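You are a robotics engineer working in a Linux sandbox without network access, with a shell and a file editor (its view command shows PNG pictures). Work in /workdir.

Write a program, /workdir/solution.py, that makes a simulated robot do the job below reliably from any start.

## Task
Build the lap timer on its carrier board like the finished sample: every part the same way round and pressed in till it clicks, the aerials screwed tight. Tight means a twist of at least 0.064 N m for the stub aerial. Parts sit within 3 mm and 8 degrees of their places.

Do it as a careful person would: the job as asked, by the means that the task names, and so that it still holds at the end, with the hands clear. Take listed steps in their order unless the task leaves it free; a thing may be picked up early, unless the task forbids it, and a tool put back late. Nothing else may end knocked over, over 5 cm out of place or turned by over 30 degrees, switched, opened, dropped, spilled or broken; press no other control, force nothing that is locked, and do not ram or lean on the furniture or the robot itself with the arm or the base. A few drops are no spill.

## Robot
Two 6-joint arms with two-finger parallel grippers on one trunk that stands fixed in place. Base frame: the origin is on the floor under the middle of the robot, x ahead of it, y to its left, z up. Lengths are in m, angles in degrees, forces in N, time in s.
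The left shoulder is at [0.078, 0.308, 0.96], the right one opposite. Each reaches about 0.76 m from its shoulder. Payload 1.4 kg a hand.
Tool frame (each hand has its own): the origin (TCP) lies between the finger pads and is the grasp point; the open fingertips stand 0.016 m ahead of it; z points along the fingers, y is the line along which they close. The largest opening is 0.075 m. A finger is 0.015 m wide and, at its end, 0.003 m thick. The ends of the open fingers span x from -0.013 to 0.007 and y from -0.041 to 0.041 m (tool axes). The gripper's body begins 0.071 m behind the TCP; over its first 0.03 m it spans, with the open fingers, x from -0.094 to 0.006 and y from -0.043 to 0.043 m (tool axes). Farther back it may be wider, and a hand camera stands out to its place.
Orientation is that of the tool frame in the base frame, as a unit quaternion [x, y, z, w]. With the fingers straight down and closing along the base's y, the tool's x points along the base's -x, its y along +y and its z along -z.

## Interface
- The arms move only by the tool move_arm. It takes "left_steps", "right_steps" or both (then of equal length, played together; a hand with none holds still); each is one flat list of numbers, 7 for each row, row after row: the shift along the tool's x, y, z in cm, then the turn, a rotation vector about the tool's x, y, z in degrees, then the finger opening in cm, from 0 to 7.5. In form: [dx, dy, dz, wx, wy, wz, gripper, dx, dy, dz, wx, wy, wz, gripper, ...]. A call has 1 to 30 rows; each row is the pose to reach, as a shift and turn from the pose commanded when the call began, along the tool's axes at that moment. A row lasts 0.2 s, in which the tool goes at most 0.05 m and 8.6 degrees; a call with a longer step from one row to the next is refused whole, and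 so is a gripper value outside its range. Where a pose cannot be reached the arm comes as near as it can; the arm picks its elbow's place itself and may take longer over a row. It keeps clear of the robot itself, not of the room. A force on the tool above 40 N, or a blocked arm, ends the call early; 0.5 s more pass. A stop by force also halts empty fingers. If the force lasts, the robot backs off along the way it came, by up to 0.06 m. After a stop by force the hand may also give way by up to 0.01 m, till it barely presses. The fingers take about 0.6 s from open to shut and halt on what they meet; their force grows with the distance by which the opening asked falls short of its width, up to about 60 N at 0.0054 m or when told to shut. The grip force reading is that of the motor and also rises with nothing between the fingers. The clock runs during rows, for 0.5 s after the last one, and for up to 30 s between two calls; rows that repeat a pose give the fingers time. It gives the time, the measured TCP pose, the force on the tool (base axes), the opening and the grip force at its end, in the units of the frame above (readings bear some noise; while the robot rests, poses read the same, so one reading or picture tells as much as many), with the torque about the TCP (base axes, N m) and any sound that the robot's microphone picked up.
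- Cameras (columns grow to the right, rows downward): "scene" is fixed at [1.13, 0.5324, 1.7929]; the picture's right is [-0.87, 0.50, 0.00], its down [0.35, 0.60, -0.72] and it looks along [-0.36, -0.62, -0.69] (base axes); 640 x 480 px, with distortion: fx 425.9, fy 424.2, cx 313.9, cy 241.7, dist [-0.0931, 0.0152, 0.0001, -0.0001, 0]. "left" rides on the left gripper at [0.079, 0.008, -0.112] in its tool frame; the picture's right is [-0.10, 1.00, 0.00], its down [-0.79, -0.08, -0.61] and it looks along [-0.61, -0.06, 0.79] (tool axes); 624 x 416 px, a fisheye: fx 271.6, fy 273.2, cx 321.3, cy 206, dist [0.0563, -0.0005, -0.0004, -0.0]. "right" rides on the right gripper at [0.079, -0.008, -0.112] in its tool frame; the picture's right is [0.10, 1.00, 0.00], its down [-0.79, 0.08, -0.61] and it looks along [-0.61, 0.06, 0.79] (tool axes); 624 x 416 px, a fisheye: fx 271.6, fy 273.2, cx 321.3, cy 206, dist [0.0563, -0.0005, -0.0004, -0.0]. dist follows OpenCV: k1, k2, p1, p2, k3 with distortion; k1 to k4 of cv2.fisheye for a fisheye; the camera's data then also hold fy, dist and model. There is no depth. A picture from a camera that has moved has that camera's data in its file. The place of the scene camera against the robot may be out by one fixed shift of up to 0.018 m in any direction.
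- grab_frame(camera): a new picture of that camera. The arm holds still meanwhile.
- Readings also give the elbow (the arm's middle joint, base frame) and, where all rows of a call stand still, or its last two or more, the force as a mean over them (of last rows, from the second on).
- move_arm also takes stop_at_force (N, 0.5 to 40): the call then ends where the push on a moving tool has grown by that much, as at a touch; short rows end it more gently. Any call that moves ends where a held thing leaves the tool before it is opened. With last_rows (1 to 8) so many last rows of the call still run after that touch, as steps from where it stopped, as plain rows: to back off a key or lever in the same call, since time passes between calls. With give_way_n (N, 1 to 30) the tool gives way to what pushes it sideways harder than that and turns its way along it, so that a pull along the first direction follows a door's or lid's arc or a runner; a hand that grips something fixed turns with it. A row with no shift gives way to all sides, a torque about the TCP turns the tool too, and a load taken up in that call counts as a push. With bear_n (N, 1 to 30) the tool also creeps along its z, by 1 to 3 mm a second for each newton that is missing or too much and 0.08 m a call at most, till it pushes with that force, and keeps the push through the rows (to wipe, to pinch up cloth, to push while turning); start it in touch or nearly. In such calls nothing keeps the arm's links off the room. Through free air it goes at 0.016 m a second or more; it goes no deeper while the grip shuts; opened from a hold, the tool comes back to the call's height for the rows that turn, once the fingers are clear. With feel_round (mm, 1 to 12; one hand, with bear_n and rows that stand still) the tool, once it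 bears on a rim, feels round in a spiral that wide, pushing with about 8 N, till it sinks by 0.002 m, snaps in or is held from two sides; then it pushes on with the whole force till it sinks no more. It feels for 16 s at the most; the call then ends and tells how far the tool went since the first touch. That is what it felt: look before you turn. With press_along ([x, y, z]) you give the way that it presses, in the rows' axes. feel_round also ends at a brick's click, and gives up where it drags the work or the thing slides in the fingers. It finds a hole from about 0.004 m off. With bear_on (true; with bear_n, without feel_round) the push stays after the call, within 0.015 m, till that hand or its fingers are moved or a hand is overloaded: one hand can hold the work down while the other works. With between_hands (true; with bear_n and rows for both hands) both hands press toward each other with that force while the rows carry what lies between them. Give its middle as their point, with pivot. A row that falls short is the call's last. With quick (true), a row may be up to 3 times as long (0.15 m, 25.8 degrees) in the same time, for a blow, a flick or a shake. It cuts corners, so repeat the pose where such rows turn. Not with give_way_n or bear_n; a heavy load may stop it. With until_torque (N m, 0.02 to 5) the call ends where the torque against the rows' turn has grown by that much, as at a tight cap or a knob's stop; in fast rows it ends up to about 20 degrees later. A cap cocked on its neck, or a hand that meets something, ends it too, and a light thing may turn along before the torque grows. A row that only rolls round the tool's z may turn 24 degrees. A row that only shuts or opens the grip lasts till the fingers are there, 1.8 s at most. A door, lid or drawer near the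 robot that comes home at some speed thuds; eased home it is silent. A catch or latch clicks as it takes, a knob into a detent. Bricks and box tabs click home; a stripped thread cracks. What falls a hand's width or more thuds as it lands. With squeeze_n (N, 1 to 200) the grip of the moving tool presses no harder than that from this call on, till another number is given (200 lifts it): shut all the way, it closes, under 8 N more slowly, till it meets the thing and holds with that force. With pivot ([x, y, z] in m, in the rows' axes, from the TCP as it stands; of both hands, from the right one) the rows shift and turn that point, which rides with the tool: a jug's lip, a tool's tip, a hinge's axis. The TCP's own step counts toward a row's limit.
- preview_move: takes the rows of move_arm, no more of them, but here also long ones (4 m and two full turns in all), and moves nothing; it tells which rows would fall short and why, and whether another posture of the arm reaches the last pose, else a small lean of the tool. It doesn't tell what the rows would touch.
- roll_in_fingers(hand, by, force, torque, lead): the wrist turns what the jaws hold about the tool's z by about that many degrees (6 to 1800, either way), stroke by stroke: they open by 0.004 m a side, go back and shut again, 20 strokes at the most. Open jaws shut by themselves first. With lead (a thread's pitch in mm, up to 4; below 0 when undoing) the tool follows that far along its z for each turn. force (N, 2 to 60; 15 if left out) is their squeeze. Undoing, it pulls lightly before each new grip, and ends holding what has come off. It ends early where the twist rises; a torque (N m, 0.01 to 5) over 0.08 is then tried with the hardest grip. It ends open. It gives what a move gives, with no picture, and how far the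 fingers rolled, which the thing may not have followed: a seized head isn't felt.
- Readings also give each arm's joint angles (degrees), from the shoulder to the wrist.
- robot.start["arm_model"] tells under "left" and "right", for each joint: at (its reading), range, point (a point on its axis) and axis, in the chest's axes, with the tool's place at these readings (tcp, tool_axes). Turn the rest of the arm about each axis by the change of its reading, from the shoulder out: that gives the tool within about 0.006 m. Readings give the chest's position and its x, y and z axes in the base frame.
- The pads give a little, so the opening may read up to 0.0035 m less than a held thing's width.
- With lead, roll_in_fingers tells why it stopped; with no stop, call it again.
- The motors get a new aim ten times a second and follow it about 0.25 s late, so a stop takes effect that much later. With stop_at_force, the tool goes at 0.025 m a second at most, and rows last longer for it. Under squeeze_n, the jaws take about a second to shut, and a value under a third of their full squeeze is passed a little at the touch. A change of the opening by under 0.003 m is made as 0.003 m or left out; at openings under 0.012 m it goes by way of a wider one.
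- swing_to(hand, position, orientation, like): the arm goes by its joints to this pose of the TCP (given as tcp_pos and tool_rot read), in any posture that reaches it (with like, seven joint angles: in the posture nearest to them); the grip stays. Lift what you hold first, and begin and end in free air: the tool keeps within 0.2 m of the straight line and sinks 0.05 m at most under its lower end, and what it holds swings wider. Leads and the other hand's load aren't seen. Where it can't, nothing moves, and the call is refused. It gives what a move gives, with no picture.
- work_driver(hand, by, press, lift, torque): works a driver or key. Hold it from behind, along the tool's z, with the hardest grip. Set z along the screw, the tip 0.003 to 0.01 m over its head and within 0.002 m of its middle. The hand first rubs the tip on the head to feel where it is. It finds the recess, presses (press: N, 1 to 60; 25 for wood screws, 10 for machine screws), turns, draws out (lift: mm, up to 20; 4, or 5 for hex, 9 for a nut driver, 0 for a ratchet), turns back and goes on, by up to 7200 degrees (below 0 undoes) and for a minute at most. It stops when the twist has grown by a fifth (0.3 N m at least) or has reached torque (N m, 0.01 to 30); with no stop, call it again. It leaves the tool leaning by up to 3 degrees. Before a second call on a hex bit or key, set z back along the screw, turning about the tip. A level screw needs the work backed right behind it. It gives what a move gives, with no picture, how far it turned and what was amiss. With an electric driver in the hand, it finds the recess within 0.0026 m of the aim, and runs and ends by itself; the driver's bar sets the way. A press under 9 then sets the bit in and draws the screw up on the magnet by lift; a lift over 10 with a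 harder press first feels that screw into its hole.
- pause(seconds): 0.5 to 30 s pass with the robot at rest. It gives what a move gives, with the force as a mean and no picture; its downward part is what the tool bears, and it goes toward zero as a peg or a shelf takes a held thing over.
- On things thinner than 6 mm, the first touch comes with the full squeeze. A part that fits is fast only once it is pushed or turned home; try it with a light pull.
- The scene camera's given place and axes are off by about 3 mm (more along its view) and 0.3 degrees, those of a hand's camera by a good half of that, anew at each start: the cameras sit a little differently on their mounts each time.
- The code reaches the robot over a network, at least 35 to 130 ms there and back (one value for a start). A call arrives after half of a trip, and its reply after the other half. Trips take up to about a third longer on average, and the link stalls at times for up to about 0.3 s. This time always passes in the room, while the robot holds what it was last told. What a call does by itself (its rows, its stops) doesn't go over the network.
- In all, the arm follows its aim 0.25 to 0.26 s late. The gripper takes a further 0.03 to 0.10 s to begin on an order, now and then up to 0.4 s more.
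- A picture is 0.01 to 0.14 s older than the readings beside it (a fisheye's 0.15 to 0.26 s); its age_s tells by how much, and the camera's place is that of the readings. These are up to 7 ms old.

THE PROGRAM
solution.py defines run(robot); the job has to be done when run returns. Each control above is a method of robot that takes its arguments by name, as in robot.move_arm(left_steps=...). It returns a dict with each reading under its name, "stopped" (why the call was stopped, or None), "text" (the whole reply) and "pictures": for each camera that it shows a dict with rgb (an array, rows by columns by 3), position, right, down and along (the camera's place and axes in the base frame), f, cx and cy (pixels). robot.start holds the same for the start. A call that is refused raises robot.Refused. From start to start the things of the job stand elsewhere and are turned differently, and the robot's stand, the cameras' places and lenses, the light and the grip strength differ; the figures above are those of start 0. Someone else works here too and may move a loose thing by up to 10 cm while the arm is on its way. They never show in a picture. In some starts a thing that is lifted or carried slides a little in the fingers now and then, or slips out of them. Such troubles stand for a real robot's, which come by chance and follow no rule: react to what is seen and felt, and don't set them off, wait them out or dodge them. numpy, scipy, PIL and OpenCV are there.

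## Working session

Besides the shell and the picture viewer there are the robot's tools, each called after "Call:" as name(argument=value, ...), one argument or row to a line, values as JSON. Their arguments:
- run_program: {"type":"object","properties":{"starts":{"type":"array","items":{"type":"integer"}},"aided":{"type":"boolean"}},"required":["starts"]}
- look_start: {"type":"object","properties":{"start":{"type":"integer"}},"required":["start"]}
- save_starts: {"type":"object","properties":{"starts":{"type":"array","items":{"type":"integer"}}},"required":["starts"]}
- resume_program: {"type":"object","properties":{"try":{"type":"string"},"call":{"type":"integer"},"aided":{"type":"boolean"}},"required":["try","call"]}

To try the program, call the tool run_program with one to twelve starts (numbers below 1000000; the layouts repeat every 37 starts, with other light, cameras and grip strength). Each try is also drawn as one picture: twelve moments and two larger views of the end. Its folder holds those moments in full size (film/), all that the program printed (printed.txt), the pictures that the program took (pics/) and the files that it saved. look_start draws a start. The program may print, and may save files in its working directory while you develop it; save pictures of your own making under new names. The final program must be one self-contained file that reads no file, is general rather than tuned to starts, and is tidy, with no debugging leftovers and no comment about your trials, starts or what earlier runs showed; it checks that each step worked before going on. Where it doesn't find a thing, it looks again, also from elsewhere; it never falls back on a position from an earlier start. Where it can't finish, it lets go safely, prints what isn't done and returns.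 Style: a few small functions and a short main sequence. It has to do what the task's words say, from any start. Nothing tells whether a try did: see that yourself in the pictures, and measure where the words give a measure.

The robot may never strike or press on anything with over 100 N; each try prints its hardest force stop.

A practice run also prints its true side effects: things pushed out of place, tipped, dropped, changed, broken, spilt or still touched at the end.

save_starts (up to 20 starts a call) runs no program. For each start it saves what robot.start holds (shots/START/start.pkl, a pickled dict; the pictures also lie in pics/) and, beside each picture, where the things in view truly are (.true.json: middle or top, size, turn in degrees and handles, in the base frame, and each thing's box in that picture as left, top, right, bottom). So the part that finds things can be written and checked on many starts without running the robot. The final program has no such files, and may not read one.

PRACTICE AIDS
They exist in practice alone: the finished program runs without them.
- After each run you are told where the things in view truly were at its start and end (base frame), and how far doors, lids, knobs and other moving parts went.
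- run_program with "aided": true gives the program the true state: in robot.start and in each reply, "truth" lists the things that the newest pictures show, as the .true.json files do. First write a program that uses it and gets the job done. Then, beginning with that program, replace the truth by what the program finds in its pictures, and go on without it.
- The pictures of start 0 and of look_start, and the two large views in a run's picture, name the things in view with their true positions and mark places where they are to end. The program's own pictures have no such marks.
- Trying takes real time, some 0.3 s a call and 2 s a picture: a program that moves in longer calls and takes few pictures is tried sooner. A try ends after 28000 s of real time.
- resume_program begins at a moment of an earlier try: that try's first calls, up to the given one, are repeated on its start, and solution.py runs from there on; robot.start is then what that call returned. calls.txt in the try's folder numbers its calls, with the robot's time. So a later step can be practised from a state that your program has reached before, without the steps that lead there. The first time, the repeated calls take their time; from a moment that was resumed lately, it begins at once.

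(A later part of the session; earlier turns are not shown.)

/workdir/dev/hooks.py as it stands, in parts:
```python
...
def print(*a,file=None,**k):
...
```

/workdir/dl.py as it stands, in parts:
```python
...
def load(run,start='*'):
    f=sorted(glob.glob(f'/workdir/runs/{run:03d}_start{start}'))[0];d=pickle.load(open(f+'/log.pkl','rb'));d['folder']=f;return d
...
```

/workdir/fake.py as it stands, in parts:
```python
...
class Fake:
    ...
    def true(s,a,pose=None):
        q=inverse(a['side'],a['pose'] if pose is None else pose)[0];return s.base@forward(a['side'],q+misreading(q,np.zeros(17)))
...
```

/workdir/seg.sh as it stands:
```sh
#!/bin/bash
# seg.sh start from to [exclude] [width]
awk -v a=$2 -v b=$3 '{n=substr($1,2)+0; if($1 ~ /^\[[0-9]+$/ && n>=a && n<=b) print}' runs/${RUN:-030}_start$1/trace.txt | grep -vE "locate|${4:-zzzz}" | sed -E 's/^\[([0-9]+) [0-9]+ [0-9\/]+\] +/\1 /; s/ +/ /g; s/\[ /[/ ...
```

View /workdir/v/m.png

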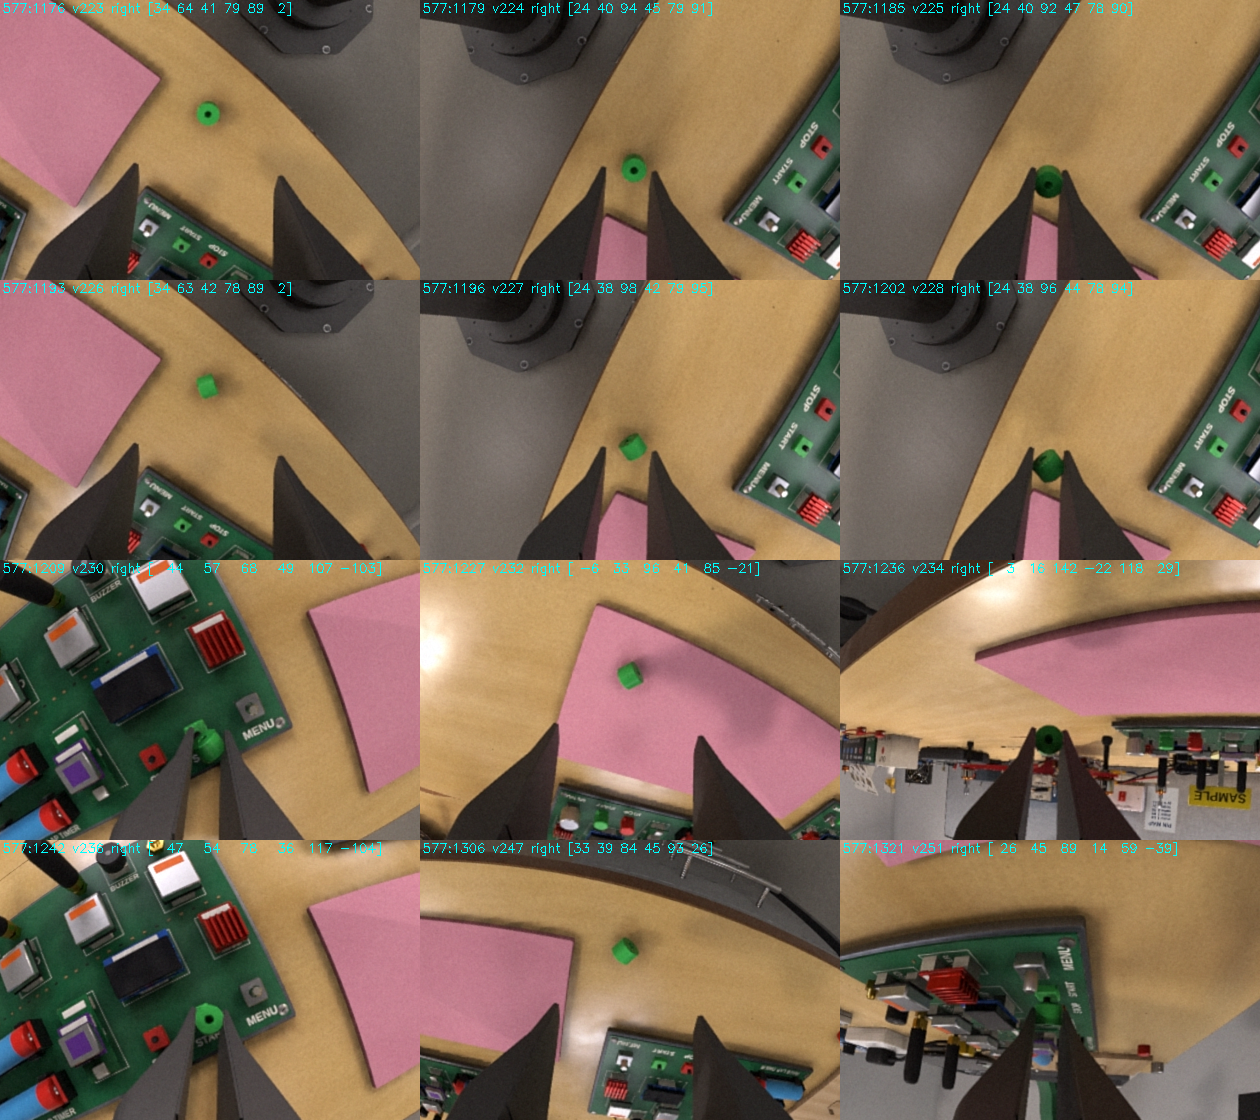

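```bash
cd /workdir; export OMP_NUM_THREADS=1 OPENBLAS_NUM_THREADS=1; python - <<'E'
import json,glob,collections
for s in range(37):
    seen={}
    for f in glob.glob(f'shots/{s}/pics/*.true.json')+glob.glob(f'shots/{s}/*.true.json'):
        d=json.load(open(f))
        T=d if isinstance(d,list) else d.get('things',d)
        for t in T:
            if isinstance(t,dict) and 'centre' in t: seen[(t['name'],tuple(t['centre']))]=t
    car=[t for (n,c),t in seen.items() if 'carrier' in n and 'sample' not in n]
    odd=[(t['name'][-9:],round(t.get('tilt',0)),[round(x*1e3) for x in t['centre']]) for t in seen.values() if t.get('tilt',0)>8 and 'cell' not in t['name']]
    print(s,[round(x*1e3) for x in car[0]['centre'][:2]] if car else None,odd)
E
cat src/d_detect.py
```

```text
0 None [('er module', 17, [507, -145, 771]), ('llow fuse', 90, [450, -455, 766]), ('ub aerial', 90, [588, 158, 776]), ('ub aerial', 90, [381, 190, 766]), ('ub aerial', 90, [521, 120, 766]), ('ub aerial', 90, [438, 123, 766])]
1 None [('ay module', 17, [347, -318, 769]), ('llow fuse', 90, [516, -161, 766]), ('ub aerial', 90, [455, 307, 776]), ('ub aerial', 90, [336, 254, 766]), ('ub aerial', 90, [382, 38, 766]), ('ub aerial', 90, [382, -68, 766])]
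2 None [('llow fuse', 90, [351, -523, 766]), ('ub aerial', 108, [326, 87, 772]), ('ub aerial', 90, [432, 124, 776]), ('ub aerial', 90, [297, 153, 766]), ('ub aerial', 90, [468, 229, 776])]
3 None [('er module', 41, [360, -184, 773]), ('llow fuse', 90, [387, -131, 772]), ('ub aerial', 90, [416, 288, 776]), ('ub aerial', 94, [424, 344, 778]), ('ub aerial', 90, [465, 336, 776]), ('ub aerial', 90, [376, 100, 766])]
4 None [('llow fuse', 90, [486, -93, 772]), ('ub aerial', 90, [343, 152, 766]), ('ub aerial', 90, [545, 192, 766]), ('ub aerial', 90, [432, 309, 778]), ('ub aerial', 90, [474, 228, 777])]
5 None [('er module', 17, [358, -154, 771]), ('er module', 25, [350, -202, 770]), ('er module', 22, [354, -279, 770]), ('llow fuse', 90, [417, -270, 772]), ('ub aerial', 90, [328, 379, 767]), ('ub aerial', 90, [365, 291, 766]), ('ub aerial', 78, [433, 281, 771]), ('ub aerial', 90, [507, 361, 776])]
6 None [('llow fuse', 90, [421, -283, 772]), ('ub aerial', 90, [340, 242, 766]), ('ub aerial', 90, [437, 266, 776]), ('ub aerial', 90, [466, 393, 776]), ('ub aerial', 90, [545, 334, 776])]
7 None [('llow fuse', 90, [487, -224, 772]), ('ub aerial', 90, [436, 350, 766]), ('ub aerial', 90, [438, 204, 766]), ('ub aerial', 90, [565, 277, 776]), ('ub aerial', 90, [486, 318, 776])]
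8 None [('er module', 17, [461, -439, 771]), ('er module', 44, [453, -141, 770]), ('llow fuse', 90, [392, -349, 766]), ('ub aerial', 90, [574, 122, 766]), ('ub aerial', 90, [471, 306, 776]), ('ub aerial', 90, [517, 297, 776]), ('ub aerial', 90, [391, 227, 766])]
9 None [('llow fuse', 66, [298, -298, 768]), ('ub aerial', 90, [381, 392, 776]), ('ub aerial', 90, [303, 156, 766]), ('ub aerial', 86, [365, 334, 778]), ('ub aerial', 86, [459, 325, 778])]
10 None [('llow fuse', 90, [492, -296, 772]), ('ub aerial', 90, [631, 210, 776]), ('ub aerial', 90, [505, 74, 766]), ('ub aerial', 90, [443, 301, 766]), ('ub aerial', 90, [470, 59, 766])]
11 None [('er module', 17, [585, 6, 771]), ('llow fuse', 90, [466, -311, 766]), ('ub aerial', 90, [498, 229, 766]), ('ub aerial', 90, [558, 443, 776]), ('ub aerial', 90, [480, 177, 766]), ('ub aerial', 90, [628, 310, 776])]
12 None [('er module', 17, [459, -158, 771]), ('llow fuse', 90, [493, -110, 772]), ('ub aerial', 90, [568, 367, 776]), ('ub aerial', 90, [563, 224, 776]), ('ub aerial', 90, [475, 202, 776]), ('ub aerial', 90, [566, 177, 766])]
13 None [('llow fuse', 90, [331, -368, 766]), ('ub aerial', 90, [576, 72, 766]), ('ub aerial', 90, [516, 240, 776]), ('ub aerial', 90, [460, 222, 776]), ('ub aerial', 90, [404, -30, 766])]
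14 None [('llow fuse', 90, [543, -490, 766]), ('ub aerial', 90, [669, 296, 776]), ('ub aerial', 90, [529, 188, 766]), ('ub aerial', 90, [546, 120, 766]), ('ub aerial', 90, [536, -28, 766])]
15 None [('llow fuse', 90, [429, -352, 766]), ('ub aerial', 90, [649, 332, 776]), ('ub aerial', 90, [476, 317, 776]), ('ub aerial', 90, [599, 186, 766]), ('ub aerial', 90, [531, 259, 778])]
16 None [('or module', 9, [541, -61, 771]), ('er module', 94, [437, -262, 770]), ('llow fuse', 69, [598, -93, 769]), ('ub aerial', 90, [472, 257, 776]), ('ub aerial', 90, [667, 299, 776]), ('ub aerial', 90, [436, 389, 766]), ('ub aerial', 90, [589, 261, 776])]
17 None [('er module', 17, [465, -215, 771]), ('or module', 9, [468, -289, 771]), ('er module', 22, [454, -396, 770]), ('llow fuse', 90, [429, -242, 766]), ('ub aerial', 90, [435, 216, 766]), ('ub aerial', 90, [470, 201, 776]), ('ub aerial', 90, [603, 309, 776]), ('ub aerial', 95, [519, 237, 778])]
18 None [('er module', 17, [352, -140, 771]), ('er module', 39, [348, -264, 768]), ('llow fuse', 90, [366, -361, 772]), ('ub aerial', 90, [501, 222, 776]), ('ub aerial', 90, [589, 259, 766]), ('ub aerial', 90, [586, 349, 766]), ('ub aerial', 90, [335, 296, 766])]
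19 None [('er module', 22, [311, -198, 771]), ('llow fuse', 90, [282, 11, 766]), ('ub aerial', 90, [326, 225, 766]), ('ub aerial', 90, [304, 262, 766]), ('ub aerial', 90, [430, 384, 778]), ('ub aerial', 90, [326, 365, 776])]
20 None [('er module', 17, [601, -144, 771]), ('llow fuse', 90, [525, -228, 772]), ('ub aerial', 90, [703, 169, 766]), ('ub aerial', 90, [524, 163, 776]), ('ub aerial', 90, [552, 133, 766]), ('ub aerial', 90, [497, 64, 766])]
21 None [('llow fuse', 90, [429, -485, 766]), ('ub aerial', 90, [468, 176, 776]), ('ub aerial', 90, [505, 267, 777]), ('ub aerial', 90, [440, 189, 776]), ('ub aerial', 90, [418, 247, 776])]
22 None [('llow fuse', 90, [407, -419, 766]), ('ub aerial', 90, [640, 205, 766]), ('ub aerial', 90, [464, 332, 776]), ('ub aerial', 90, [375, 323, 766]), ('ub aerial', 90, [403, 379, 766])]
23 None [('llow fuse', 90, [507, -496, 766]), ('ub aerial', 90, [462, 97, 766]), ('ub aerial', 90, [616, 156, 776]), ('ub aerial', 90, [541, 129, 766]), ('ub aerial', 90, [526, 302, 776])]
24 None [('llow fuse', 90, [680, -161, 766]), ('ub aerial', 90, [479, 27, 766]), ('ub aerial', 90, [445, 182, 766]), ('ub aerial', 90, [616, 160, 776]), ('ub aerial', 90, [594, -135, 766])]
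25 None [('er module', 17, [443, -182, 771]), ('er module', 17, [547, -148, 771]), ('llow fuse', 90, [481, -170, 772]), ('ub aerial', 90, [601, 308, 776]), ('ub aerial', 90, [510, 140, 766]), ('ub aerial', 90, [438, 104, 766]), ('ub aerial', 90, [434, 166, 766])]
26 None [('er module', 17, [403, -183, 771]), ('ay module', 19, [547, -116, 770]), ('er module', 94, [389, -283, 770]), ('llow fuse', 90, [462, -312, 772]), ('ub aerial', 90, [479, 296, 778]), ('ub aerial', 90, [500, 351, 776]), ('ub aerial', 92, [533, 234, 777]), ('ub aerial', 90, [419, 148, 766])]
27 None [('llow fuse', 90, [466, -85, 772]), ('ub aerial', 90, [427, 402, 776]), ('ub aerial', 90, [410, 282, 776]), ('ub aerial', 90, [450, 322, 778]), ('ub aerial', 90, [401, 149, 766])]
28 None [('er module', 21, [401, -66, 770]), ('ay module', 16, [399, -326, 769]), ('llow fuse', 90, [445, -257, 772]), ('ub aerial', 84, [620, 331, 776]), ('ub aerial', 90, [384, 191, 766]), ('ub aerial', 90, [417, 342, 776]), ('ub aerial', 90, [475, 240, 766])]
29 None [('ay module', 14, [297, -345, 770]), ('llow fuse', 90, [316, -436, 766]), ('ub aerial', 90, [478, 277, 776]), ('ub aerial', 90, [449, 182, 776]), ('ub aerial', 90, [398, 181, 766]), ('ub aerial', 94, [503, 184, 775])]
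30 None [('er module', 17, [403, -335, 771]), ('llow fuse', 90, [431, -470, 772]), ('ub aerial', 73, [483, 88, 773]), ('ub aerial', 90, [577, 180, 776]), ('ub aerial', 90, [376, 174, 766]), ('ub aerial', 90, [437, 176, 776])]
31 None [('er module', 17, [441, -173, 771]), ('er module', 22, [494, -380, 770]), ('llow fuse', 90, [495, -103, 772]), ('ub aerial', 74, [452, 225, 773]), ('ub aerial', 89, [571, 301, 778]), ('ub aerial', 75, [600, 191, 772]), ('ub aerial', 90, [511, 211, 776])]
32 None [('er module', 17, [460, -74, 771]), ('llow fuse', 90, [433, -261, 766]), ('ub aerial', 90, [599, 283, 776]), ('ub aerial', 101, [505, 135, 770]), ('ub aerial', 90, [525, 399, 776]), ('ub aerial', 90, [573, 404, 776])]
33 None [('er module', 17, [314, -233, 771]), ('llow fuse', 90, [351, -474, 766]), ('ub aerial', 90, [449, 167, 776]), ('ub aerial', 90, [416, 173, 776]), ('ub aerial', 90, [385, 182, 776]), ('ub aerial', 90, [536, 223, 766])]
34 None [('llow fuse', 103, [456, -347, 771]), ('ub aerial', 90, [584, 241, 776]), ('ub aerial', 90, [663, 163, 776]), ('ub aerial', 90, [574, 119, 776]), ('ub aerial', 90, [477, -49, 766])]
35 None [('llow fuse', 90, [577, -68, 772]), ('ub aerial', 90, [601, 371, 776]), ('ub aerial', 90, [572, 316, 776]), ('ub aerial', 90, [513, 280, 766]), ('ub aerial', 90, [498, 506, 743])]
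36 None [('llow fuse', 90, [483, -399, 772]), ('ub aerial', 90, [511, 220, 776]), ('ub aerial', 90, [605, 159, 776]), ('ub aerial', 90, [397, 100, 766]), ('ub aerial', 90, [454, 144, 776])]
# ---------------------------------------------------------------- finding loose parts

PITCH = 1.5  # mm between the samples of a patch
MAP_START, MAP_SIZE = np.array([-340, -800]), (600, 1400)


@dataclass(eq=False)
class Part:
    kind: Kind
    pose: np.ndarray
    quality: float = 1.0  # of a loose part: how well it was seen; of a fitted one: whether it proved fast
    turned: float = 0.0   # how far it has been screwed on

    @property
    def middle(self):
        return put(self.pose, [0, 0, self.kind.size[2] / 2])

    @property
    def solids(self):
        return moved(self.pose, self.kind.solids)


def height_map(solids, ground=None):
    """The height of the solids over each square millimetre."""
    heights = np.full(MAP_SIZE, -200, F32) if ground is None else ground.copy()
    for solid in solids:
        low = np.clip(np.floor(solid.corners.min(0)[:2]) - MAP_START, 0, MAP_SIZE).astype(int)
        high = np.clip(np.ceil(solid.corners.max(0)[:2]) + 1 - MAP_START, 0, MAP_SIZE).astype(int)
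        x, y = np.ogrid[low[0]:high[0], low[1]:high[1]]
        top, bottom = np.inf, -np.inf
        for (a, b, c), offset in zip(solid.normals, solid.offsets):
            level = (offset - a * (x + MAP_START[0]) - b * (y + MAP_START[1])) / (c if abs(c) > 1e-6 else 1e-6)
            top, bottom = (top, np.maximum(bottom, level)) if c < -1e-6 else (np.minimum(top, level), bottom)
        cells = heights[low[0]:high[0], low[1]:high[1]]
        np.maximum(cells, np.where(top >= bottom, top, -200), out=cells)
    return heights


def height_at(heights, points):
    rows, columns = (np.clip(points[..., i] - (MAP_START[i] - .5), 0, MAP_SIZE[i] - 1).astype(int) for i in (0, 1))
    return heights[rows, columns]


def placed_as_seen(views, solids):
    """The mat or the tray where it truly lies. The top of each is less yellow than the bench."""
    low, high = solids[0].corners.min(0), solids[0].corners.max(0)
    middle, half, reach = np.r_[(low + high)[:2] / 2, high[2]], (high - low) / 2, 70
    x, y = (np.arange(-int(side) - 16 - reach, int(side) + 17 + reach) for side in half[:2])
    grid, edges = np.stack(np.broadcast_arrays(x[:, None], y, 0), -1), 0
    for view in views:
        yellow, clear = (cv2.remap(image.astype(F32), view.pixel(grid + middle).astype(F32), None, cv2.INTER_LINEAR)
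                         for image in (tones(blur(view.rgb.astype(F32), 1))[..., 2], view.clear))
        edges = edges + np.dstack(np.gradient(yellow)).clip(-.02, .02) * clear[..., None]
    fits = []
    for yaw in range(-10, 11):
        outside = (abs(put(turn('z', -yaw), grid[reach:-reach, reach:-reach])) - half)[..., :2].max(2).clip(-2, 2)
        _, score, _, place = cv2.minMaxLoc(cv2.matchTemplate(edges, np.dstack(np.gradient(F32(outside))), cv2.TM_CCORR))
        fits.append((score, place[1] - reach, place[0] - reach, yaw))
    _, x, y, yaw = max(fits)
    return moved(at(x, y) @ at(*middle) @ turn('z', yaw) @ at(*-middle), solids)


@cache
def rests(kind):
    """The ways in which a part can lie on a level top, the usual ones first."""
    sides = [turn('y', 90) @ turn('z', spin) for spin in ((0,) if kind.round else (0, 90, 180, 270)[:4 // kind.symmetry])]
    ways = [np.eye(4), turn('y', 180), *sides]
    if kind in (CELL, AERIAL):
        ways = [sides[0], ways[0]]
    ways = [way @ at(z=-kind.size[2] / 2) for way in ways]
    return [at(z=-put(way, corners(kind.solids))[:, 2].min()) @ way for way in ways]


def nearest_rest(kind, pose):
    axes = np.s_[2:3] if kind.round else np.s_[0:3]
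    return min(rests(kind), key=lambda rest: norm(rest[2, axes] - pose[2, axes]))


def odds(kind, poses):
    """How likely it is that a part lies in this way."""
    return np.where((abs(poses[..., 2, 2] - rests(kind)[0][2, 2]) < .45) | (kind is FUSE), 1, .75)


def support(ground, part):
    """The level on which a part lies, and by how much its highest prop is higher.

    On an edge it lies on the higher level if that bears nearly half of it.
    """
    points = part.kind.bulk @ part.pose[:3, :3].T + part.middle
    under = np.sort(height_at(ground, points[points[:, 2] < points[:, 2].min() + 3.5]).clip(-32))
    level = under[len(under) * 3 // 5:].mean()
    return level, under[-1] - level


def right_way_up(view, part):
    """The pose of a cap or knob that stands on end, by whether its hole shows."""
    if part.kind not in (KNOB, START_CAP, STOP_CAP) or abs(part.pose[2, 2]) < .7:
        return part.pose
    size, ring = part.kind.size, turn('z', np.arange(0, 360, 45))[:, :3, 0]
    spots = [view.pixel(part.middle + UP * size[2] / 2 + ring * radius).T[::-1] for radius in (1, size[0] / 3)]
    inner, outer = (map_coordinates(view.rgb.max(2) + F32(8), spot, order=1) for spot in spots)
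    hole_up = inner.min() < .62 * np.median(outer)
    return part.pose if hole_up == (part.pose[2, 2] < 0) else part.pose @ at(z=size[2]) @ turn('x', 180)


def unlike(seen, colour, darker, brighter):
    """Under 1 where a tone could be this colour in some light."""
    strength = norm(colour[1:]) + 1e-6
    along = seen[..., 1:] @ colour[1:] / strength - strength
    across = seen[..., 1:] @ (colour[:0:-1] * [1, -1]) / strength
    light = seen[..., 0] - colour[0]
    off = np.maximum(np.maximum(-light - darker, light - brighter), 0)
    return (along / (.25 + .45 * strength)) ** 2 + (across / (.25 + .15 * strength)) ** 2 + (off / .45) ** 2


def outlines(kind, turns, plane, steps):
    """A part in each orientation as seen square to a plane: twice the colour's number, plus one if it faces up."""
    to_part = (np.swapaxes(turns[:, :3, :3], 1, 2) @ plane[:3, :3]).astype(F32)
    grid = np.stack(np.broadcast_arrays(steps, steps[:, None], 1), -1).astype(F32)
    shape = (len(turns), len(steps), len(steps))
    depth, face, colours = np.full(shape, np.inf, F32), np.full(shape, -1, np.int8), {}
    for solid in moved(at(z=-kind.size[2] / 2), kind.solids):
        outline = solid.corners @ to_part[..., :2]
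        inside = (steps >= outline.min(1)[..., None]) & (steps <= outline.max(1)[..., None])
        which, row, column = np.nonzero(inside[:, 1, :, None] & inside[:, 0, None])
        normals = (solid.normals @ to_part + 1e-6).astype(F32).T
        slope = normals[2][:, which]
        cuts = (solid.offsets.astype(F32)[:, None] - normals[0][:, which] * grid[row, column, 0]
                - normals[1][:, which] * grid[row, column, 1]) / slope
        entries = np.where(slope < 0, cuts, -np.inf)
        entry = entries.max(0)
        hit = (entry < np.where(slope < 0, np.inf, cuts).min(0)) & (entry < depth[which, row, column])
        numbers = [2 * colours.setdefault(tuple(colour), len(colours)) for colour in solid.colours]
        looks, place = numbers + (turns[:, 2, :3] @ solid.normals.T > .5), (which[hit], row[hit], column[hit])
        depth[place], face[place] = entry[hit], looks[which[hit], entries[:, hit].argmax(0)]
    return face, list(colours)


class Scan:
    """A picture parted into bench and things, in which parts are sought one after the other."""

    def __init__(self, bench, view):
        self.bench, self.view = bench, view
        tops = ([TABLE], bench.mat, bench.tray, [LEDGE])
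        bodies = [(solids, inv(view.camera)) for solids in (*tops, moved(bench.carrier, bench.board()), FIXTURES)]
        drawing = Drawing(view.lens, bodies, np.s_[0:view.lens.size[1], 0:view.lens.size[0]])
        body = drawing.body[drawing.face[:, :, 0]]
        self.points = put(view.camera, np.moveaxis(drawing.rays[..., 0], 0, -1) / (drawing.nearness[..., :1] + 1e-6))
        self.known = view.clear & (grow(np.uint8((body < 0) | (body > 3 + (view.information is not None))), 1) == 0)
        image = blur(view.rgb.astype(F32), .6)
        areas = [(self.known & (body == i), colour) for i, colour in enumerate((WOOD, PINK, PLANK, SLATE))]
        areas = [(area, colour, np.median(image[area], 0)) for area, colour in areas if area.sum() > 300]
        gain = np.average([usual / colour for _, colour, usual in areas] + [np.ones(3)], 0,
                          [area.sum() * (colour != SLATE) for area, colour, _ in areas] + [1])
        self.tones = tones(image / gain)
        unlike_board = (((self.tones - tones(mean4(drawing.colours[drawing.face]))) / [1, .4, .4]) ** 2).sum(2)
        unlike_board = cv2.morphologyEx(F32(1.8 * unlike_board - .15).clip(0, 1), cv2.MORPH_OPEN, np.ones((5, 5)))
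        self.taken, self.on_carrier = np.zeros(body.shape, F32), grow(np.uint8(body == 4), 2) > 0
        self.thing = self.known * np.where(self.on_carrier, unlike_board, F32(1))
        for area, _, usual in areas:
            near = grow(np.uint8(area), 4) > 0
            self.thing[near] = np.minimum(self.thing, self.unlike_top(area, tones(usual / gain)))[near]
        bare = (1 - self.thing) * self.known * (body == 0)
        self.glare = blur(bare * F32(image[..., 2] / gain[2] - WOOD[2]).clip(0), 15) / (blur(bare, 15) + .01)

    def unlike_top(self, area, usual):
        """How much each pixel differs from this top as it looks nearby, in glare or in shade."""
        shaded = unlike(self.tones, usual, .5, .2) * 4
        plain = area * (shaded < .6)
        for _ in range(5):
            weight = (plain * area).astype(F32)
            local = (blur(self.tones * weight[..., None], 5) + usual * 1e-3) / (blur(weight, 5) + 1e-3)[..., None]
            differs = (((self.tones - local) / [.28, .16, .2]) ** 2).sum(2)
            plain = (differs < .3) | (shaded < .3)
        return np.minimum(np.minimum(differs, shaded), 1)

    def patch(self, point):
        """Samples the picture on a plane through the point that faces the camera."""
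        self.plane = facing(self.view.camera, point)
        steps = np.arange(-36, 37) * PITCH
        grid = put(self.plane, np.stack(np.broadcast_arrays(steps, steps[:, None], 0), -1))
        pixels = self.view.pixel(grid).astype(F32)
        seen, thing, known, taken, glare = (cv2.remap(image.astype(F32), pixels, None, cv2.INTER_LINEAR)
                                            for image in (self.tones, self.thing, self.known, self.taken, self.glare))
        self.sample, self.gains = (seen, thing, known, taken, glare[36, 36]), {}

    def gain(self, colour, upward):
        """What each sample of the patch says for a face of this colour. Where the bench glares, so may a part's top."""
        if (colour, upward) not in self.gains:
            seen, thing, known, taken, glare = self.sample
            shades = np.add.outer([0, glare / 2, glare], colour) if upward else [np.multiply(colour, SIDE_LIGHT)]
            misfit = np.min([unlike(seen, tones(shade), .2, .2) for shade in shades], 0).clip(0, 1)
            self.gains[colour, upward] = (thing - .8 * misfit) * known * (1 - taken) - .3 * taken - .05 * (1 - known)
        return self.gains[colour, upward]

    def match(self, kind, turns, reach):
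        """For each of a part's orientations its best score in the patch, its shift there and its area."""
        half = int(norm(kind.size) / 2 / PITCH)
        reach = min(reach, 36 - half)
        steps = np.arange(-half, half + 1) * PITCH
        face, looks = outlines(kind, turns, self.plane, steps)
        scores, edge = 0, 36 - half - reach
        for index in np.unique(face)[1:]:
            gain = self.gain(looks[index // 2], index % 2)[edge:73 - edge, edge:73 - edge].astype(F32)
            used = (face == index).any(0)
            shifted = np.lib.stride_tricks.sliding_window_view(gain, (2 * reach + 1,) * 2)[used]
            scores = scores + (face[:, used] == index).astype(F32) @ shifted.reshape(len(shifted), -1)
        shifts = (np.stack(np.divmod(scores.argmax(1), 2 * reach + 1)[::-1], 1) - reach) * PITCH
        return scores.max(1), shifts, (face >= 0).sum((1, 2))

    def rest_on_ground(self, kind, attitude, point):
        """The part as it lies on the ground, on the line of sight through a point."""
        eye, rise = origin(self.view.camera), nearest_rest(kind, attitude)[2] @ [0, 0, kind.size[2] / 2, 1]
        level = height_at(self.bench.ground, point + kind.bulk).max(initial=-32)
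        for _ in range(3):
            point = eye + (point - eye) * (level + rise - eye[2]) / (point[2] - eye[2])
            part = Part(kind, at(*point) @ attitude @ at(z=-kind.size[2] / 2))
            level = support(self.bench.ground, part)[0]
        return part

    def guesses(self, kind):
        """The likeliest few, distinct ways in which a part may lie in the patch: (score, kind, orientation, point)."""
        yaws = turn('z', np.arange(0, 360, 20))
        ways = [frame(way[:3, :3], (0, 0, 0)) for way in rests(kind)]
        turns = [(yaws[:len(yaws) // kind.symmetry + 1] if abs(way[2, 2]) > .5 else yaws) @ way for way in ways]
        turns = np.concatenate(turns)
        scores, shifts, _ = self.match(kind, turns, 12 if max(kind.size) > 30 else 8)
        scores = scores * odds(kind, turns)
        for _ in range(min(4, len(turns) // 6)):
            best = scores.argmax()
            yield scores[best], kind, turns[best], put(self.plane, [*shifts[best], 0])
            scores[norm(gap(turns[best], turns), axis=1) < 50] = 0

    def polish(self, kind, attitude, point):
        """Turns a guess to its best score, and tilts it where it may lie tilted. Gives the score and the part."""
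        part = self.rest_on_ground(kind, attitude, point)
        self.patch(part.middle)
        axes, up = 'z' if self.bench.lies_level(part) else 'zxy', attitude[2, :3]
        for size in (16, 10, 10, 6, 3):
            turns = np.array([attitude] + [turn(axis, size * way) @ attitude for axis in axes for way in (1, -1)])
            scores, shifts, areas = self.match(kind, turns, 3)
            tilts = np.degrees(np.arccos(np.clip(turns[:, 2, :3] @ up, -1, 1)))
            scores = scores - areas * (.015 * (tilts > 1) + .0012 * tilts)
            best = scores.argmax()
            attitude = turns[best]
        part = self.rest_on_ground(kind, attitude, put(self.plane, [*shifts[best], 0]))
        part.quality = scores[best] / areas[best]
        return scores[best], part

    def best_part(self, point, kinds):
        """The part that best explains the picture round a point. One that was seen there before gets a hearing too."""
        self.patch(point)
        guesses = sorted((guess for kind in kinds for guess in self.guesses(kind)), key=lambda guess: -guess[0])
        earlier = [(np.inf, part.kind, frame(part.pose[:3, :3], (0, 0, 0)), part.middle)
                   for part in self.bench.loose if part.kind in kinds and norm(part.middle - point) < max(part.kind.size) * .6]
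        best, best_merit = None, 5
        for rough, *guess in earlier + guesses[:12]:
            if rough > max(.7 * best_merit, 12):
                score, part = self.polish(*guess)
                score = score * odds(part.kind, part.pose)
                if score > best_merit and part.quality > .2:
                    match = self.bench.refine(self.view, part, 3 + 5 * (rough == np.inf))
                    merit = score * max(match, 0) ** 2
                    part.quality = part.quality * match + max(match - .75, 0) + .1 * (rough == np.inf and match > .7)
                    if merit > best_merit and match > .55:
                        best, best_merit = part, merit
        return best

    def parts(self, kinds, centre, radius):
        """All parts of these kinds that lie within the radius."""
        x, y = self.points[..., 0], self.points[..., 1]
        open_ground = (np.hypot(x - centre[0], y - centre[1]) < radius) & (x < 130) & (y > -640) & (y < 380)
        on_carrier = (abs(centre - origin(self.bench.carrier))[:2] < [85, 125]).all()
        open_ground &= on_carrier | ~self.on_carrier
        sigma = 4.5 * self.view.lens.focal[0] / norm(centre - origin(self.view.camera))
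        earlier = np.zeros_like(self.thing)
        for part in self.bench.loose:
            cv2.circle(earlier, self.view.pixel(part.middle).round().astype(int), 2, .45, -1)
        found = []
        for _ in range(30):
            heat = np.maximum(blur(self.thing * (1 - self.taken), sigma), earlier * (1 - self.taken)) * open_ground
            peak = np.unravel_index(heat.argmax(), heat.shape)
            if heat[peak] < .4:
                break
            sight = self.points[peak] - origin(self.view.camera)
            part = self.best_part(self.points[peak] + sight * 7 / sight[2], kinds)
            if part and part.quality > .3:
                outline = cv2.convexHull(self.view.pixel(corners(part.solids)).round().astype(np.int32))
                cv2.fillConvexPoly(self.taken, outline, 1)
                part.pose = right_way_up(self.view, part)
                found.append(part)
                if self.taken[peak]:
                    continue
            open_ground &= norm(self.points - self.points[peak], axis=-1) > 9
        return found
```

```bash
cd /workdir; export OMP_NUM_THREADS=1 OPENBLAS_NUM_THREADS=1; for f in runs/030_start*/trace.txt runs/029_start*/trace.txt; do echo -n "$f: "; grep -E "take (green|red|menu)" $f | sed -E 's/.*take (\w+).*tilt ([0-9]+) .*/\1:\2/' | tr '\n' ' '; echo; done; python - <<'E'
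import json,glob
for s in (22,9,13,):
    for f in glob.glob(f'shots/{s}/pics/*scene*.true.json'):
        d=json.load(open(f));T=d if isinstance(d,list) else d.get('things',d)
        print(s,[t for t in T if 'cap' in t['name'] or 'knob' in t['name']])
E
```

```text
runs/030_start562/trace.txt: green:0 red:0 menu:0 
runs/030_start566/trace.txt: green:0 red:0 menu:0 
runs/030_start567/trace.txt: green:0 menu:36 
runs/030_start569/trace.txt: menu:0 
runs/030_start571/trace.txt: green:0 
runs/030_start572/trace.txt: 
runs/030_start574/trace.txt: green:0 red:0 menu:0 
runs/030_start577/trace.txt: green:179 green:180 green:0 green:90 green:90 
runs/030_start579/trace.txt: 
runs/030_start581/trace.txt: green:1 red:0 menu:0 menu:0 menu:0 menu:0 
runs/030_start585/trace.txt: green:0 red:0 menu:0 menu:0 menu:0 menu:0 
runs/030_start588/trace.txt: green:9 red:1 menu:0 menu:0 
runs/029_start483/trace.txt: menu:0 green:0 red:0 red:0 
runs/029_start490/trace.txt: menu:1 green:0 green:0 green:0 green:0 green:0 red:0 
runs/029_start493/trace.txt: menu:0 green:0 
runs/029_start494/trace.txt: menu:0 green:0 green:0 green:0 green:0 red:4 
runs/029_start495/trace.txt: menu:0 green:1 red:0 
runs/029_start497/trace.txt: menu:0 green:0 red:4 
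runs/029_start503/trace.txt: menu:0 green:2 green:0 green:0 green:0 green:0 green:0 green:0 green:0 green:0 green:0 green:0 
runs/029_start504/trace.txt: menu:0 green:0 red:0 
runs/029_start508/trace.txt: menu:0 green:0 green:0 green:0 green:0 red:0 
runs/029_start511/trace.txt: menu:0 green:0 green:0 green:0 red:0 
runs/029_start515/trace.txt: menu:1 green:0 red:0 
runs/029_start516/trace.txt: menu:1 menu:0 green:0 red:0 
22 []
9 []
13 []
```

```bash
cd /workdir; ./seg.sh 562 1003 1083 "scan|lag" 170; echo; ./seg.sh 567 1092 1231 "scan|lag|FREE" 170; python a18.py 29,30 'display|logger|power' | cut -c1-170
```

```text
1003 INSTALL display [-10. -44. 0.]
1005 take display [-97.8 -465.3 -5.1] yaw 169 tilt 1 q0.86 right p-0 y-101 l-1 cost 13.2
1012 FREE True 7.7
1014 taken w25.0 slip [2.1 0.1 -1.4 0. 0.1 -0. ]
1014 goal stage (([-97. , -386. , -5.6]), 'p0 y90 l0', 'slack 30')
1022 take display [-96.1 -390. 1.1] yaw -0 tilt 0 q0.97 right p40 y-0 l0 cost 5.0
1029 FREE True 9.1
1031 taken w38.7 slip [0.6 -0.2 -0.6 0. 1.1 0.1]
1031 goal SEAT ('p40 y-0 l0', 'slack 16')
1034 AT [2.4 -1.1 13.2 3.9 -7.9 0.6] raw [3.1 -1.1 13.1 3.9 -8. 0.7] slip [0.3 -0. -0.9 0.1 1.2 0.1] m0.49 
1037 ON [-0.6 -3. 5. 3.5 6.1 -0.3] raw [2.9 -2.7 4.3 4. 6.1 0.2] slip [2.5 -0.4 -3.8 -0.7 -13.1 0.2] m0.67 want z8.8
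1041 HOOKED [-1. -1.] [0. 0.] [0.5 0.5 2.8 0.5 0.5 0. ]
1042 PUSH 21 False [2. 0.7 3. 0.3 -0.1 -0.1]
1043 PUSH 28 False [2.2 0.8 3. 0.2 0. -0.1]
1044 AT [2.7 -0.1 1.6 0.5 1.9 -0.2] raw [3.2 -0.1 1.5 0.8 3.6 -0.2] slip [3.3 -0.2 -5.1 -0.5 -14.9 -0. ] m0.69 
1044 SITS True [2.7 1.6 1.9]
1047 FASTEN right p40 y-0 l0 [-8.7 0. 17.5] 0 slack 16
1052 <move_arm> {'stopped': 'stopped in row 12 (right hand): the arm was blocked (hand on something outside)'}
1054 PUSH 30 False [5. 5.5 7.8 1.4 -1.7 -0.1]
1059 SITS False [0.9 3.8 8.4]
1059 REVIEW False
1061 take display [-9.4 -42.9 12. ] yaw 1 tilt 17 q0.47 left p24 y-1 l-13 cost 25.2
1065 CARRIER [-8.8 -1.9 0. 0. 0. -0.8]
1066 ABANDON w48.8 [-36.7 -36.5 23.4]
1069 TROUBLE the hand did not get down to the display 
1071 DRAG display [-3.3 -39.1 8.9] yaw -4 tilt 10 q0.31 left p40 y-60 l-0 [0. 65. 0.]
1079 TROUBLE the display lay badly and was dragged aside 
1083 TROUBLE the display is not where it was 
1083 SEARCH display 3

1092 INSTALL display [-10. -44. 0.]
1094 take display [-107.9 -477.5 -5.7] yaw -119 tilt 0 q0.86 right p35 y-119 l0 cost 7.6
1103 taken w38.9 slip [0.8 -0.3 -1.3 -0.3 -0. 0.2]
1103 goal SEAT ('p35 y-0 l0', 'slack 6')
1106 AT [-1.1 -2.6 6.7 2.9 12.2 -1.6] raw [2.5 -2.4 5.8 3.5 12.2 -0.9] slip [3.3 -0.4 -4.6 -1.3 -20.1 0.3] m0.71 
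1109 ON [0.6 -4. 7. 3.8 -9.5 0.3] raw [-1.3 -4.1 6.8 3.9 -11. 0.2] slip [4.7 -0.4 -5.5 -1.3 -18.6 0.2] m0.66 want z8.8
1113 HOOKED [-1. -1.] [0. 0.] [-8.6 -3. -1.8 -1. 2. -0.1]
1114 AT [-9.3 -0.5 -1.8 -0.8 2.2 -0. ] raw [-9.2 -0.5 -1.8 -0.6 2.9 -0. ] slip [4.5 -0.4 -6.3 -1.2 -19.3 0.1] m0.58 
1114 SITS False [9.3 -1.8 2.4]
1119 AT [-1.4 -1.7 13.1 4.2 8.8 0.1] raw [-0.8 -1.6 13. 4.5 9.4 0.1] slip [5.1 -1.1 -5.9 -1. -19.9 -0.1] m0.65 
1122 ON [-11. -7.1 -0.9 3. 9.2 0.1] raw [-7. -6.8 -1.9 3. 8.8 0.1] slip [2.8 -0.6 -3.8 -0.9 -19.5 -0.1] m0.62 want z9.3
1126 HOOKED [1. -1.] [1.8 0.1] [-3.3 -4.3 2.8 -1.2 1.3 -0.3]
1127 AT [-4.6 -2. 3.4 -1.2 0.9 -0.4] raw [-4.7 -2. 3.4 -1.2 0.1 -0.2] slip [2.1 -0.8 -4.5 -0.9 -19.4 -0.1] m0.39 
1127 SITS False [5. 3.4 1.5]
1132 AT [-1.8 2.7 14.4 -3.6 8.1 0. ] raw [0.4 2.9 13.8 -3.2 7.9 0. ] slip [2.9 -0.7 -4.1 -0.6 -19.2 -0.4] m0.68 
1135 ON [-6.6 0.7 3.6 -4.4 9.6 0.1] raw [-2.3 1. 2.5 -4.4 10.4 0.1] slip [0.9 -0.7 -2.7 -0.5 -20. -0.3] m0.75 want z9.3
1139 HOOKED [1. 1.] [-1.8 -0.1] [-9.1 0.2 -3.3 -0.3 1.9 0.6]
1140 AT [-10.2 2.7 -3.1 -0.3 1.3 0.5] raw [-9.9 2.7 -3.1 -0.3 0.8 0.5] slip [0.5 -0.9 -3.5 -0.5 -19.6 -0.3] m0.58 
1140 SITS False [10.6 -3.1 1.3]
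1145 AT [-1.1 -2.5 13.9 3.7 8.2 -0.2] raw [-1.2 -2.6 14. 3.6 8.5 -0.2] slip [0.9 -1.4 -3.1 -0.6 -19.9 -0.2] m0.59 
1148 ON [-8. -4. 4.2 3.2 10. 0.2] raw [-4.1 -3.7 3.3 3. 11.1 0.2] slip [-1.3 -1.5 -1.2 -0.7 -21. -0.1] m0.71 want z9.3
1152 HOOKED [1. -1.] [0. 0.] [-3.6 -1.1 1.9 -0.2 1. 0. ]
1153 PUSH 21 False [-2.3 -1. 3.9 -0.7 0.2 -0.5]
1154 <move_arm> {'stopped': 'stopped in row 22 (right hand): the arm was blocked'}
1156 PUSH 28 False [-2.8 1.8 5.9 1.8 -1.5 0.3]
1157 AT [-5. 3.9 4.5 1.7 -1.7 0.4] raw [-4.5 3.9 4.5 1.5 -3.1 0.4] slip [-1.5 -1.5 -1.5 -0.8 -20.5 -0.1] m0.45 
1157 SITS False [6.3 4.5 2.4]
1159 ABANDON w38.9 [-27.3 -43.7 32.4]
1161 goal stage (([-138. , -109. , -11.6]), 'p56 y1 l0', 'slack 36')
1167 TROUBLE the display did not go into its socket 
1169 take display [-137.3 -107.5 -4.7] yaw -1 tilt 1 q0.87 right p51 y-1 l-0 cost 9.4
1178 taken w38.9 slip [0.1 -0.1 -0.8 -0.2 0.7 -0. ]
1178 goal SEAT ('p50 y-0 l0', 'slack 32')
1181 AT [1.9 2.9 11.6 -3.9 8.5 -1.6] raw [3.4 3. 11.1 -3.8 8.4 -1.6] slip [0.1 -0.1 -1.1 -0.1 0.8 -0.1] m0.68 
1184 ON [-15.3 -0.7 0.4 -5.3 26.7 0. ] raw [-13.2 -0.6 -0.3 -5.4 26.7 -0.6] slip [-2.6 -0. 1. 0. -16.5 0.8] m0.64 want z9.3
1188 HOOKED [1. 1.] [0. 0.] [-6.6 -0.3 7.6 -2. 3. 1.6]
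1189 AT [3.1 2.1 13.9 -1.4 -12.1 1.7] raw [3.1 2.1 13.9 -1.6 -12.2 2. ] slip [1.5 -0.3 -3.6 0.1 -1.7 0.3] m0.73 
1189 SITS False [3.8 13.9 12.2]
1194 AT [-1.3 -2.2 14.6 4.1 7.4 0.2] raw [-1.4 -2.2 14.6 4.1 6.5 0.4] slip [1.8 -0.3 -3.2 0.4 -0.8 0.4] m0.75 
1197 ON [-7.6 -6.6 0.5 3.1 9.2 -0.2] raw [-3.9 -6.5 -0.5 2.9 9.5 -0.2] slip [-0.3 0. -0.5 0.3 -1.1 0.6] m0.58 want z9.3
1201 HOOKED [1. -1.] [1.8 0.1] [-4.6 -3.2 -1.2 -0.7 1.8 -0.1]
1202 AT [-3. -3.6 -0.1 -0.4 0.5 -0.6] raw [-2. -3.6 -0.3 -0.2 -0.7 -0.6] slip [0.4 0.4 -1.3 0.4 0. 0.4] m0.61 
1202 SITS True [4.7 -0.1 0.6]
1205 FASTEN right p50 y-0 l0 [-10.3 0. 15.9] 0 slack 32
1210 PUSH 30 False [5.2 -2.4 -2.8 0.2 -0.9 -1. ]
1215 REVIEW False
1217 DRAG display [-21.7 -44.9 6.2] yaw 2 tilt 1 q0.50 left p32 y-60 l-0 [-40. 0. 0.]
1227 TROUBLE the display lay badly and was dragged aside 
1231 TROUBLE the display is not where it was 
logger 26 first Counter({'!': 10, 'x': 4, '-': 1}) later Counter({'-': 6, '!': 3, 'x': 1, '!!': 1})
   029:483@438 0 p0 y-0 l0 30 way [1. 1.] on [-0.1  3.9  8.7] 0.66 felt [ 1.  -0.   4.6] ! 
   029:490@519 0 p20 y-0 l0 11 way [-1. -1.] on [-2.1 -1.6  8.5] 0.73 felt [ 3.2 -1.4  4. ] ! 
   029:508@483 0 p0 y-0 l0 18 way [-1. -1.] on [-2.5 -3.6  8.4] 0.66 felt [1.3 0.8 5.1] ! 
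   030:562@1264 0 p25 y-1 l0 14 way [-1. -1.] on [-7.5 -1.9  5.5] 0.65 felt [0.9 0.7 5.4] ! 
   030:566@1097 0 p20 y-0 l0 17 way [-1. -1.] on [-2.3 -2.7  8.3] 0.59 felt [ 1.5 -1.4  5.9] ! 
   030:567@1395 0 p25 y-0 l0 17 way [-1. -1.] on [-2.1 -3.3  8.4] 0.63 felt [2.3 0.3 4.2] ! 
   030:571@1238 0 p30 y-4 l0 19 way [-1. -1.] on [-1.1 -1.8  8.5] 0.76 felt [-0.8  0.7  5.9] x False [3.1 7.2 1.3]
   030:571@1281 3 p30 y-4 l0 19 way [-1.  1.] on [-0.1  2.5  8.6] 0.78 felt [2.  0.8 5. ] ! 
   030:572@1484 0 p20 y12 l0 6 way [-1. -1.] on [-1.7 -3.2  8.3] 0.71 felt [0.3 1.9 4.4] x False [2.3 6.6 0.8]
   030:572@1499 1 p20 y12 l0 6 way [-1.  1.] on [-0.1  2.9  8.5] 0.79 felt [2.3 1.  4.1] ! 
   030:574@887 0 p5 y-0 l0 45 way [1. 1.] on [-1.4  3.1  8.6] 0.61 felt [-0.7  0.5  4.8] ! 
   030:577@1018 0 p15 y0 l0 20 way [1. 1.] on [-1.8  4.2  8.2] 0.66 felt [-5.6  5.3  0.6] - False [6.9 2.  2.5]
   030:577@1090 0 p45 y0 l0 31 way [1. 1.] on [-0.8  1.6  8.7] 0.76 felt [1.  0.4 4.5] ! 
   030:579@1075 0 p35 y-3 l0 10 way [-1. -1.] on [ 2.2 -2.3  8.9] 0.71 felt [-1.3 -3.1  6.2] x False [1.8 7.4 3. ]
   030:579@1118 3 p35 y-3 l0 10 way [-1.  1.] on [-0.1 -0.2  8.7] 0.75 felt [ 0.7 -2.9  5.9] !! 
   030:581@1034 0 p15 y-0 l0 11 way [-1. -1.] on [-0.4 -1.9  8.4] 0.63 felt [1.9 0.4 5.1] ! 
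   030:585@1027 0 p10 y-2 l0 12 way [-1. -1.] on [-2.3 -2.8  8.4] 0.66 felt [ 3.5 -0.1  4.8] ! 
   030:588@849 0 p10 y-0 l0 31 way [1. 1.] on [-0.5  2.6  8.7] 0.66 felt [ 1.9 -2.1  7.1] x False [3.1 7.1 1. ]
   030:588@864 1 p10 y-0 l0 31 way [ 1. -1.] on [-0.8 -2.6  8.7] 0.70 felt [1.9 0.4 5. ] ! 
power module 20 first Counter({'!': 6, 'x': 4, '!!': 2, '-': 1}) later Counter({'-': 3, '!': 2, 'x': 1, '!!': 1})
   030:562@999 0 p30 y-0 l0 10 way [-1. -1.] on [-1.8 -2.6  8.3] 0.70 felt [-1.5 -0.4  4.8] ! 
   030:566@937 0 p30 y-0 l0 10 way [-1. -1.] on [-3.7 -2.   8.1] 0.62 felt [-0.2  2.1  6.1] x False [4.6 6.7 3.2]
   030:566@954 1 p30 y-0 l0 10 way [-1.  1.] on [-3.7  1.9  8. ] 0.60 felt [-3.5  0.9  4.3] ! 
   030:567@1088 0 p30 y-0 l0 10 way [-1. -1.] on [-5.1 -3.9  7.6] 0.62 felt [-0.7 -0.8  4.7] ! 
   030:569@1347 0 p40 y-5 l0 16 way [-1. -1.] on [ 0.7 -3.7  8.6] 0.70 felt [ 0.1 -7.9  0.7] - False [10.1  2.7  1.8]
   030:571@1127 0 p40 y-4 l0 10 way [-1. -1.] on [-6.5 -2.3  5.9] 0.69 felt [-1.   0.2  3.5] ! 
   030:572@1281 0 p20 y12 l0 11 way [-1. -1.] on [-4.9 -4.   7.2] 0.60 felt [-0.6 -0.5  3.9] x True [0.5 4.4 1.9]
   030:572@1369 0 p50 y12 l0 49 way [1. 1.] on [-3.4  1.4  8.6] 0.70 felt [1.6 0.5 4.3] ! 
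   030:574@807 0 p5 y-0 l0 30 way [1. 1.] on [-1.3  2.   8.3] 0.78 felt [0.1 1.2 5.2] !! 
   030:577@849 0 p30 y0 l0 11 way [-1. -1.] on [-8.   0.7  1.8] 0.64 felt [ 0.9 -0.2  3.2] x False [1.1 6.  3.7]
   030:577@866 1 p30 y0 l0 11 way [-1.  1.] on [-1.6  1.6  8.4] 0.64 felt [ 0.5 -2.   4.3] !! 
   030:579@963 0 p30 y-3 l0 19 way [-1. -1.] on [-1.4 -3.6  8.5] 0.71 felt [-0.  -1.1  4.7] ! 
   030:581@868 0 p25 y-0 l0 18 way [-1. -1.] on [-8.  -3.6  5.8] 0.67 felt [ 0.3 -0.6  4.1] !! 
   030:585@892 0 p5 y-2 l0 13 way [-1. -1.] on [-2.1 -3.7  8.4] 0.88 felt [0.2 0.7 5.9] x False [1.4 6.2 0.9]
   030:585@933 3 p5 y-2 l0 13 way [-1. -1.] on [ 1.7 -3.7  8.7] 0.77 felt [ 0.7 -2.1  4.5] ! 
   030:588@771 0 p5 y-0 l0 37 way [1. 1.] on [-2.   2.4  7.2] 0.69 felt [2.4 0.6 5.4] ! 
display 21 first Counter({'!': 6, 'x': 3, '-': 3, '!!': 2}) later Counter({'-': 3, '!': 2, 'x': 1, '!!': 1})
   030:562@1041 0 p40 y-0 l0 16 way [-1. -1.] on [-0.6 -3.   5. ] 0.67 felt [0.5 0.5 2.8] x True [2.7 1.6 1.9]
   030:562@1200 0 p50 y-1 l0 36 way [ 1. -1.] on [-3.5 -3.1  8.6] 0.64 felt [ 2.8 -5.9  5.6] - False [8.4 6.9 1.1]
   030:562@1213 1 p50 y-1 l0 36 way [1. 1.] on [-2.7  1.6  8.9] 0.68 felt [ 0.6 -0.5  3.4] ! 
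   030:566@1008 0 p25 y-0 l0 10 way [-1. -1.] on [-4.3 -1.4  6.4] 0.27 felt [-2.1  1.1  2.7] ! 
   030:567@1113 0 p35 y-0 l0 6 way [-1. -1.] on [ 0.6 -4.   7. ] 0.66 felt [-8.6 -3.  -1.8] - False [ 9.3 -1.8  2.4]
   030:567@1188 0 p50 y-0 l0 32 way [1. 1.] on [-15.3  -0.7   0.4] 0.64 felt [-6.6 -0.3  7.6] - False [ 3.8 13.9 12.2]
   030:567@1292 0 p30 y-0 l0 5 way [-1. -1.] on [-2.1 -2.2  8.5] 0.49 felt [ 1.2 -0.9  3.8] ! 
   030:571@1152 0 p45 y-4 l0 2 way [-1. -1.] on [-1.8 -3.8  7.9] 0.53 felt [-1.1 -1.4  1.4] ! 
   030:572@1402 0 p50 y12 l0 43 way [ 1. -1.] on [-11.1  -3.9   1.9] 0.58 felt [ 1.1 -2.2  6.2] x False [4.4 7.8 1.1]
   030:572@1417 1 p50 y12 l0 43 way [1. 1.] on [-3.1  1.9  8.9] 0.73 felt [1.2 0.1 3.3] ! 
   030:574@836 0 p30 y-0 l0 9 way [-1. -1.] on [-3.7 -4.2  7.8] 0.41 felt [ 0.2 -2.3  2.8] ! 
   030:577@915 0 p50 y0 l0 36 way [ 1. -1.] on [-4.2 -3.9  8.6] 0.67 felt [ 1.7 -4.3  5.3] x False [1.6 6.7 0.2]
   030:577@930 1 p50 y0 l0 36 way [1. 1.] on [-3.4  2.6  8.9] 0.68 felt [-0.  -2.7  4.7] !! 
   030:579@1007 0 p30 y-3 l0 7 way [-1. -1.] on [-9.4 -5.6  2. ] 0.38 felt [-3.1 -2.1  5.6] !! 
   030:581@921 0 p30 y-0 l0 14 way [-1. -1.] on [-10.1  -6.7   1.2] 0.34 felt [ 1.7 -0.2  6.7] ! 
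   030:585@958 0 p10 y-2 l0 14 way [-1. -1.] on [-11.1  -6.    3.2] 0.81 felt [-0.4 -0.6  4.2] !! 
   030:588@797 0 p0 y-0 l0 16 way [-1. -1.] on [-0.9 -4.1  8.7] 0.78 felt [ 0.2 -1.4  4.6] ! 
```

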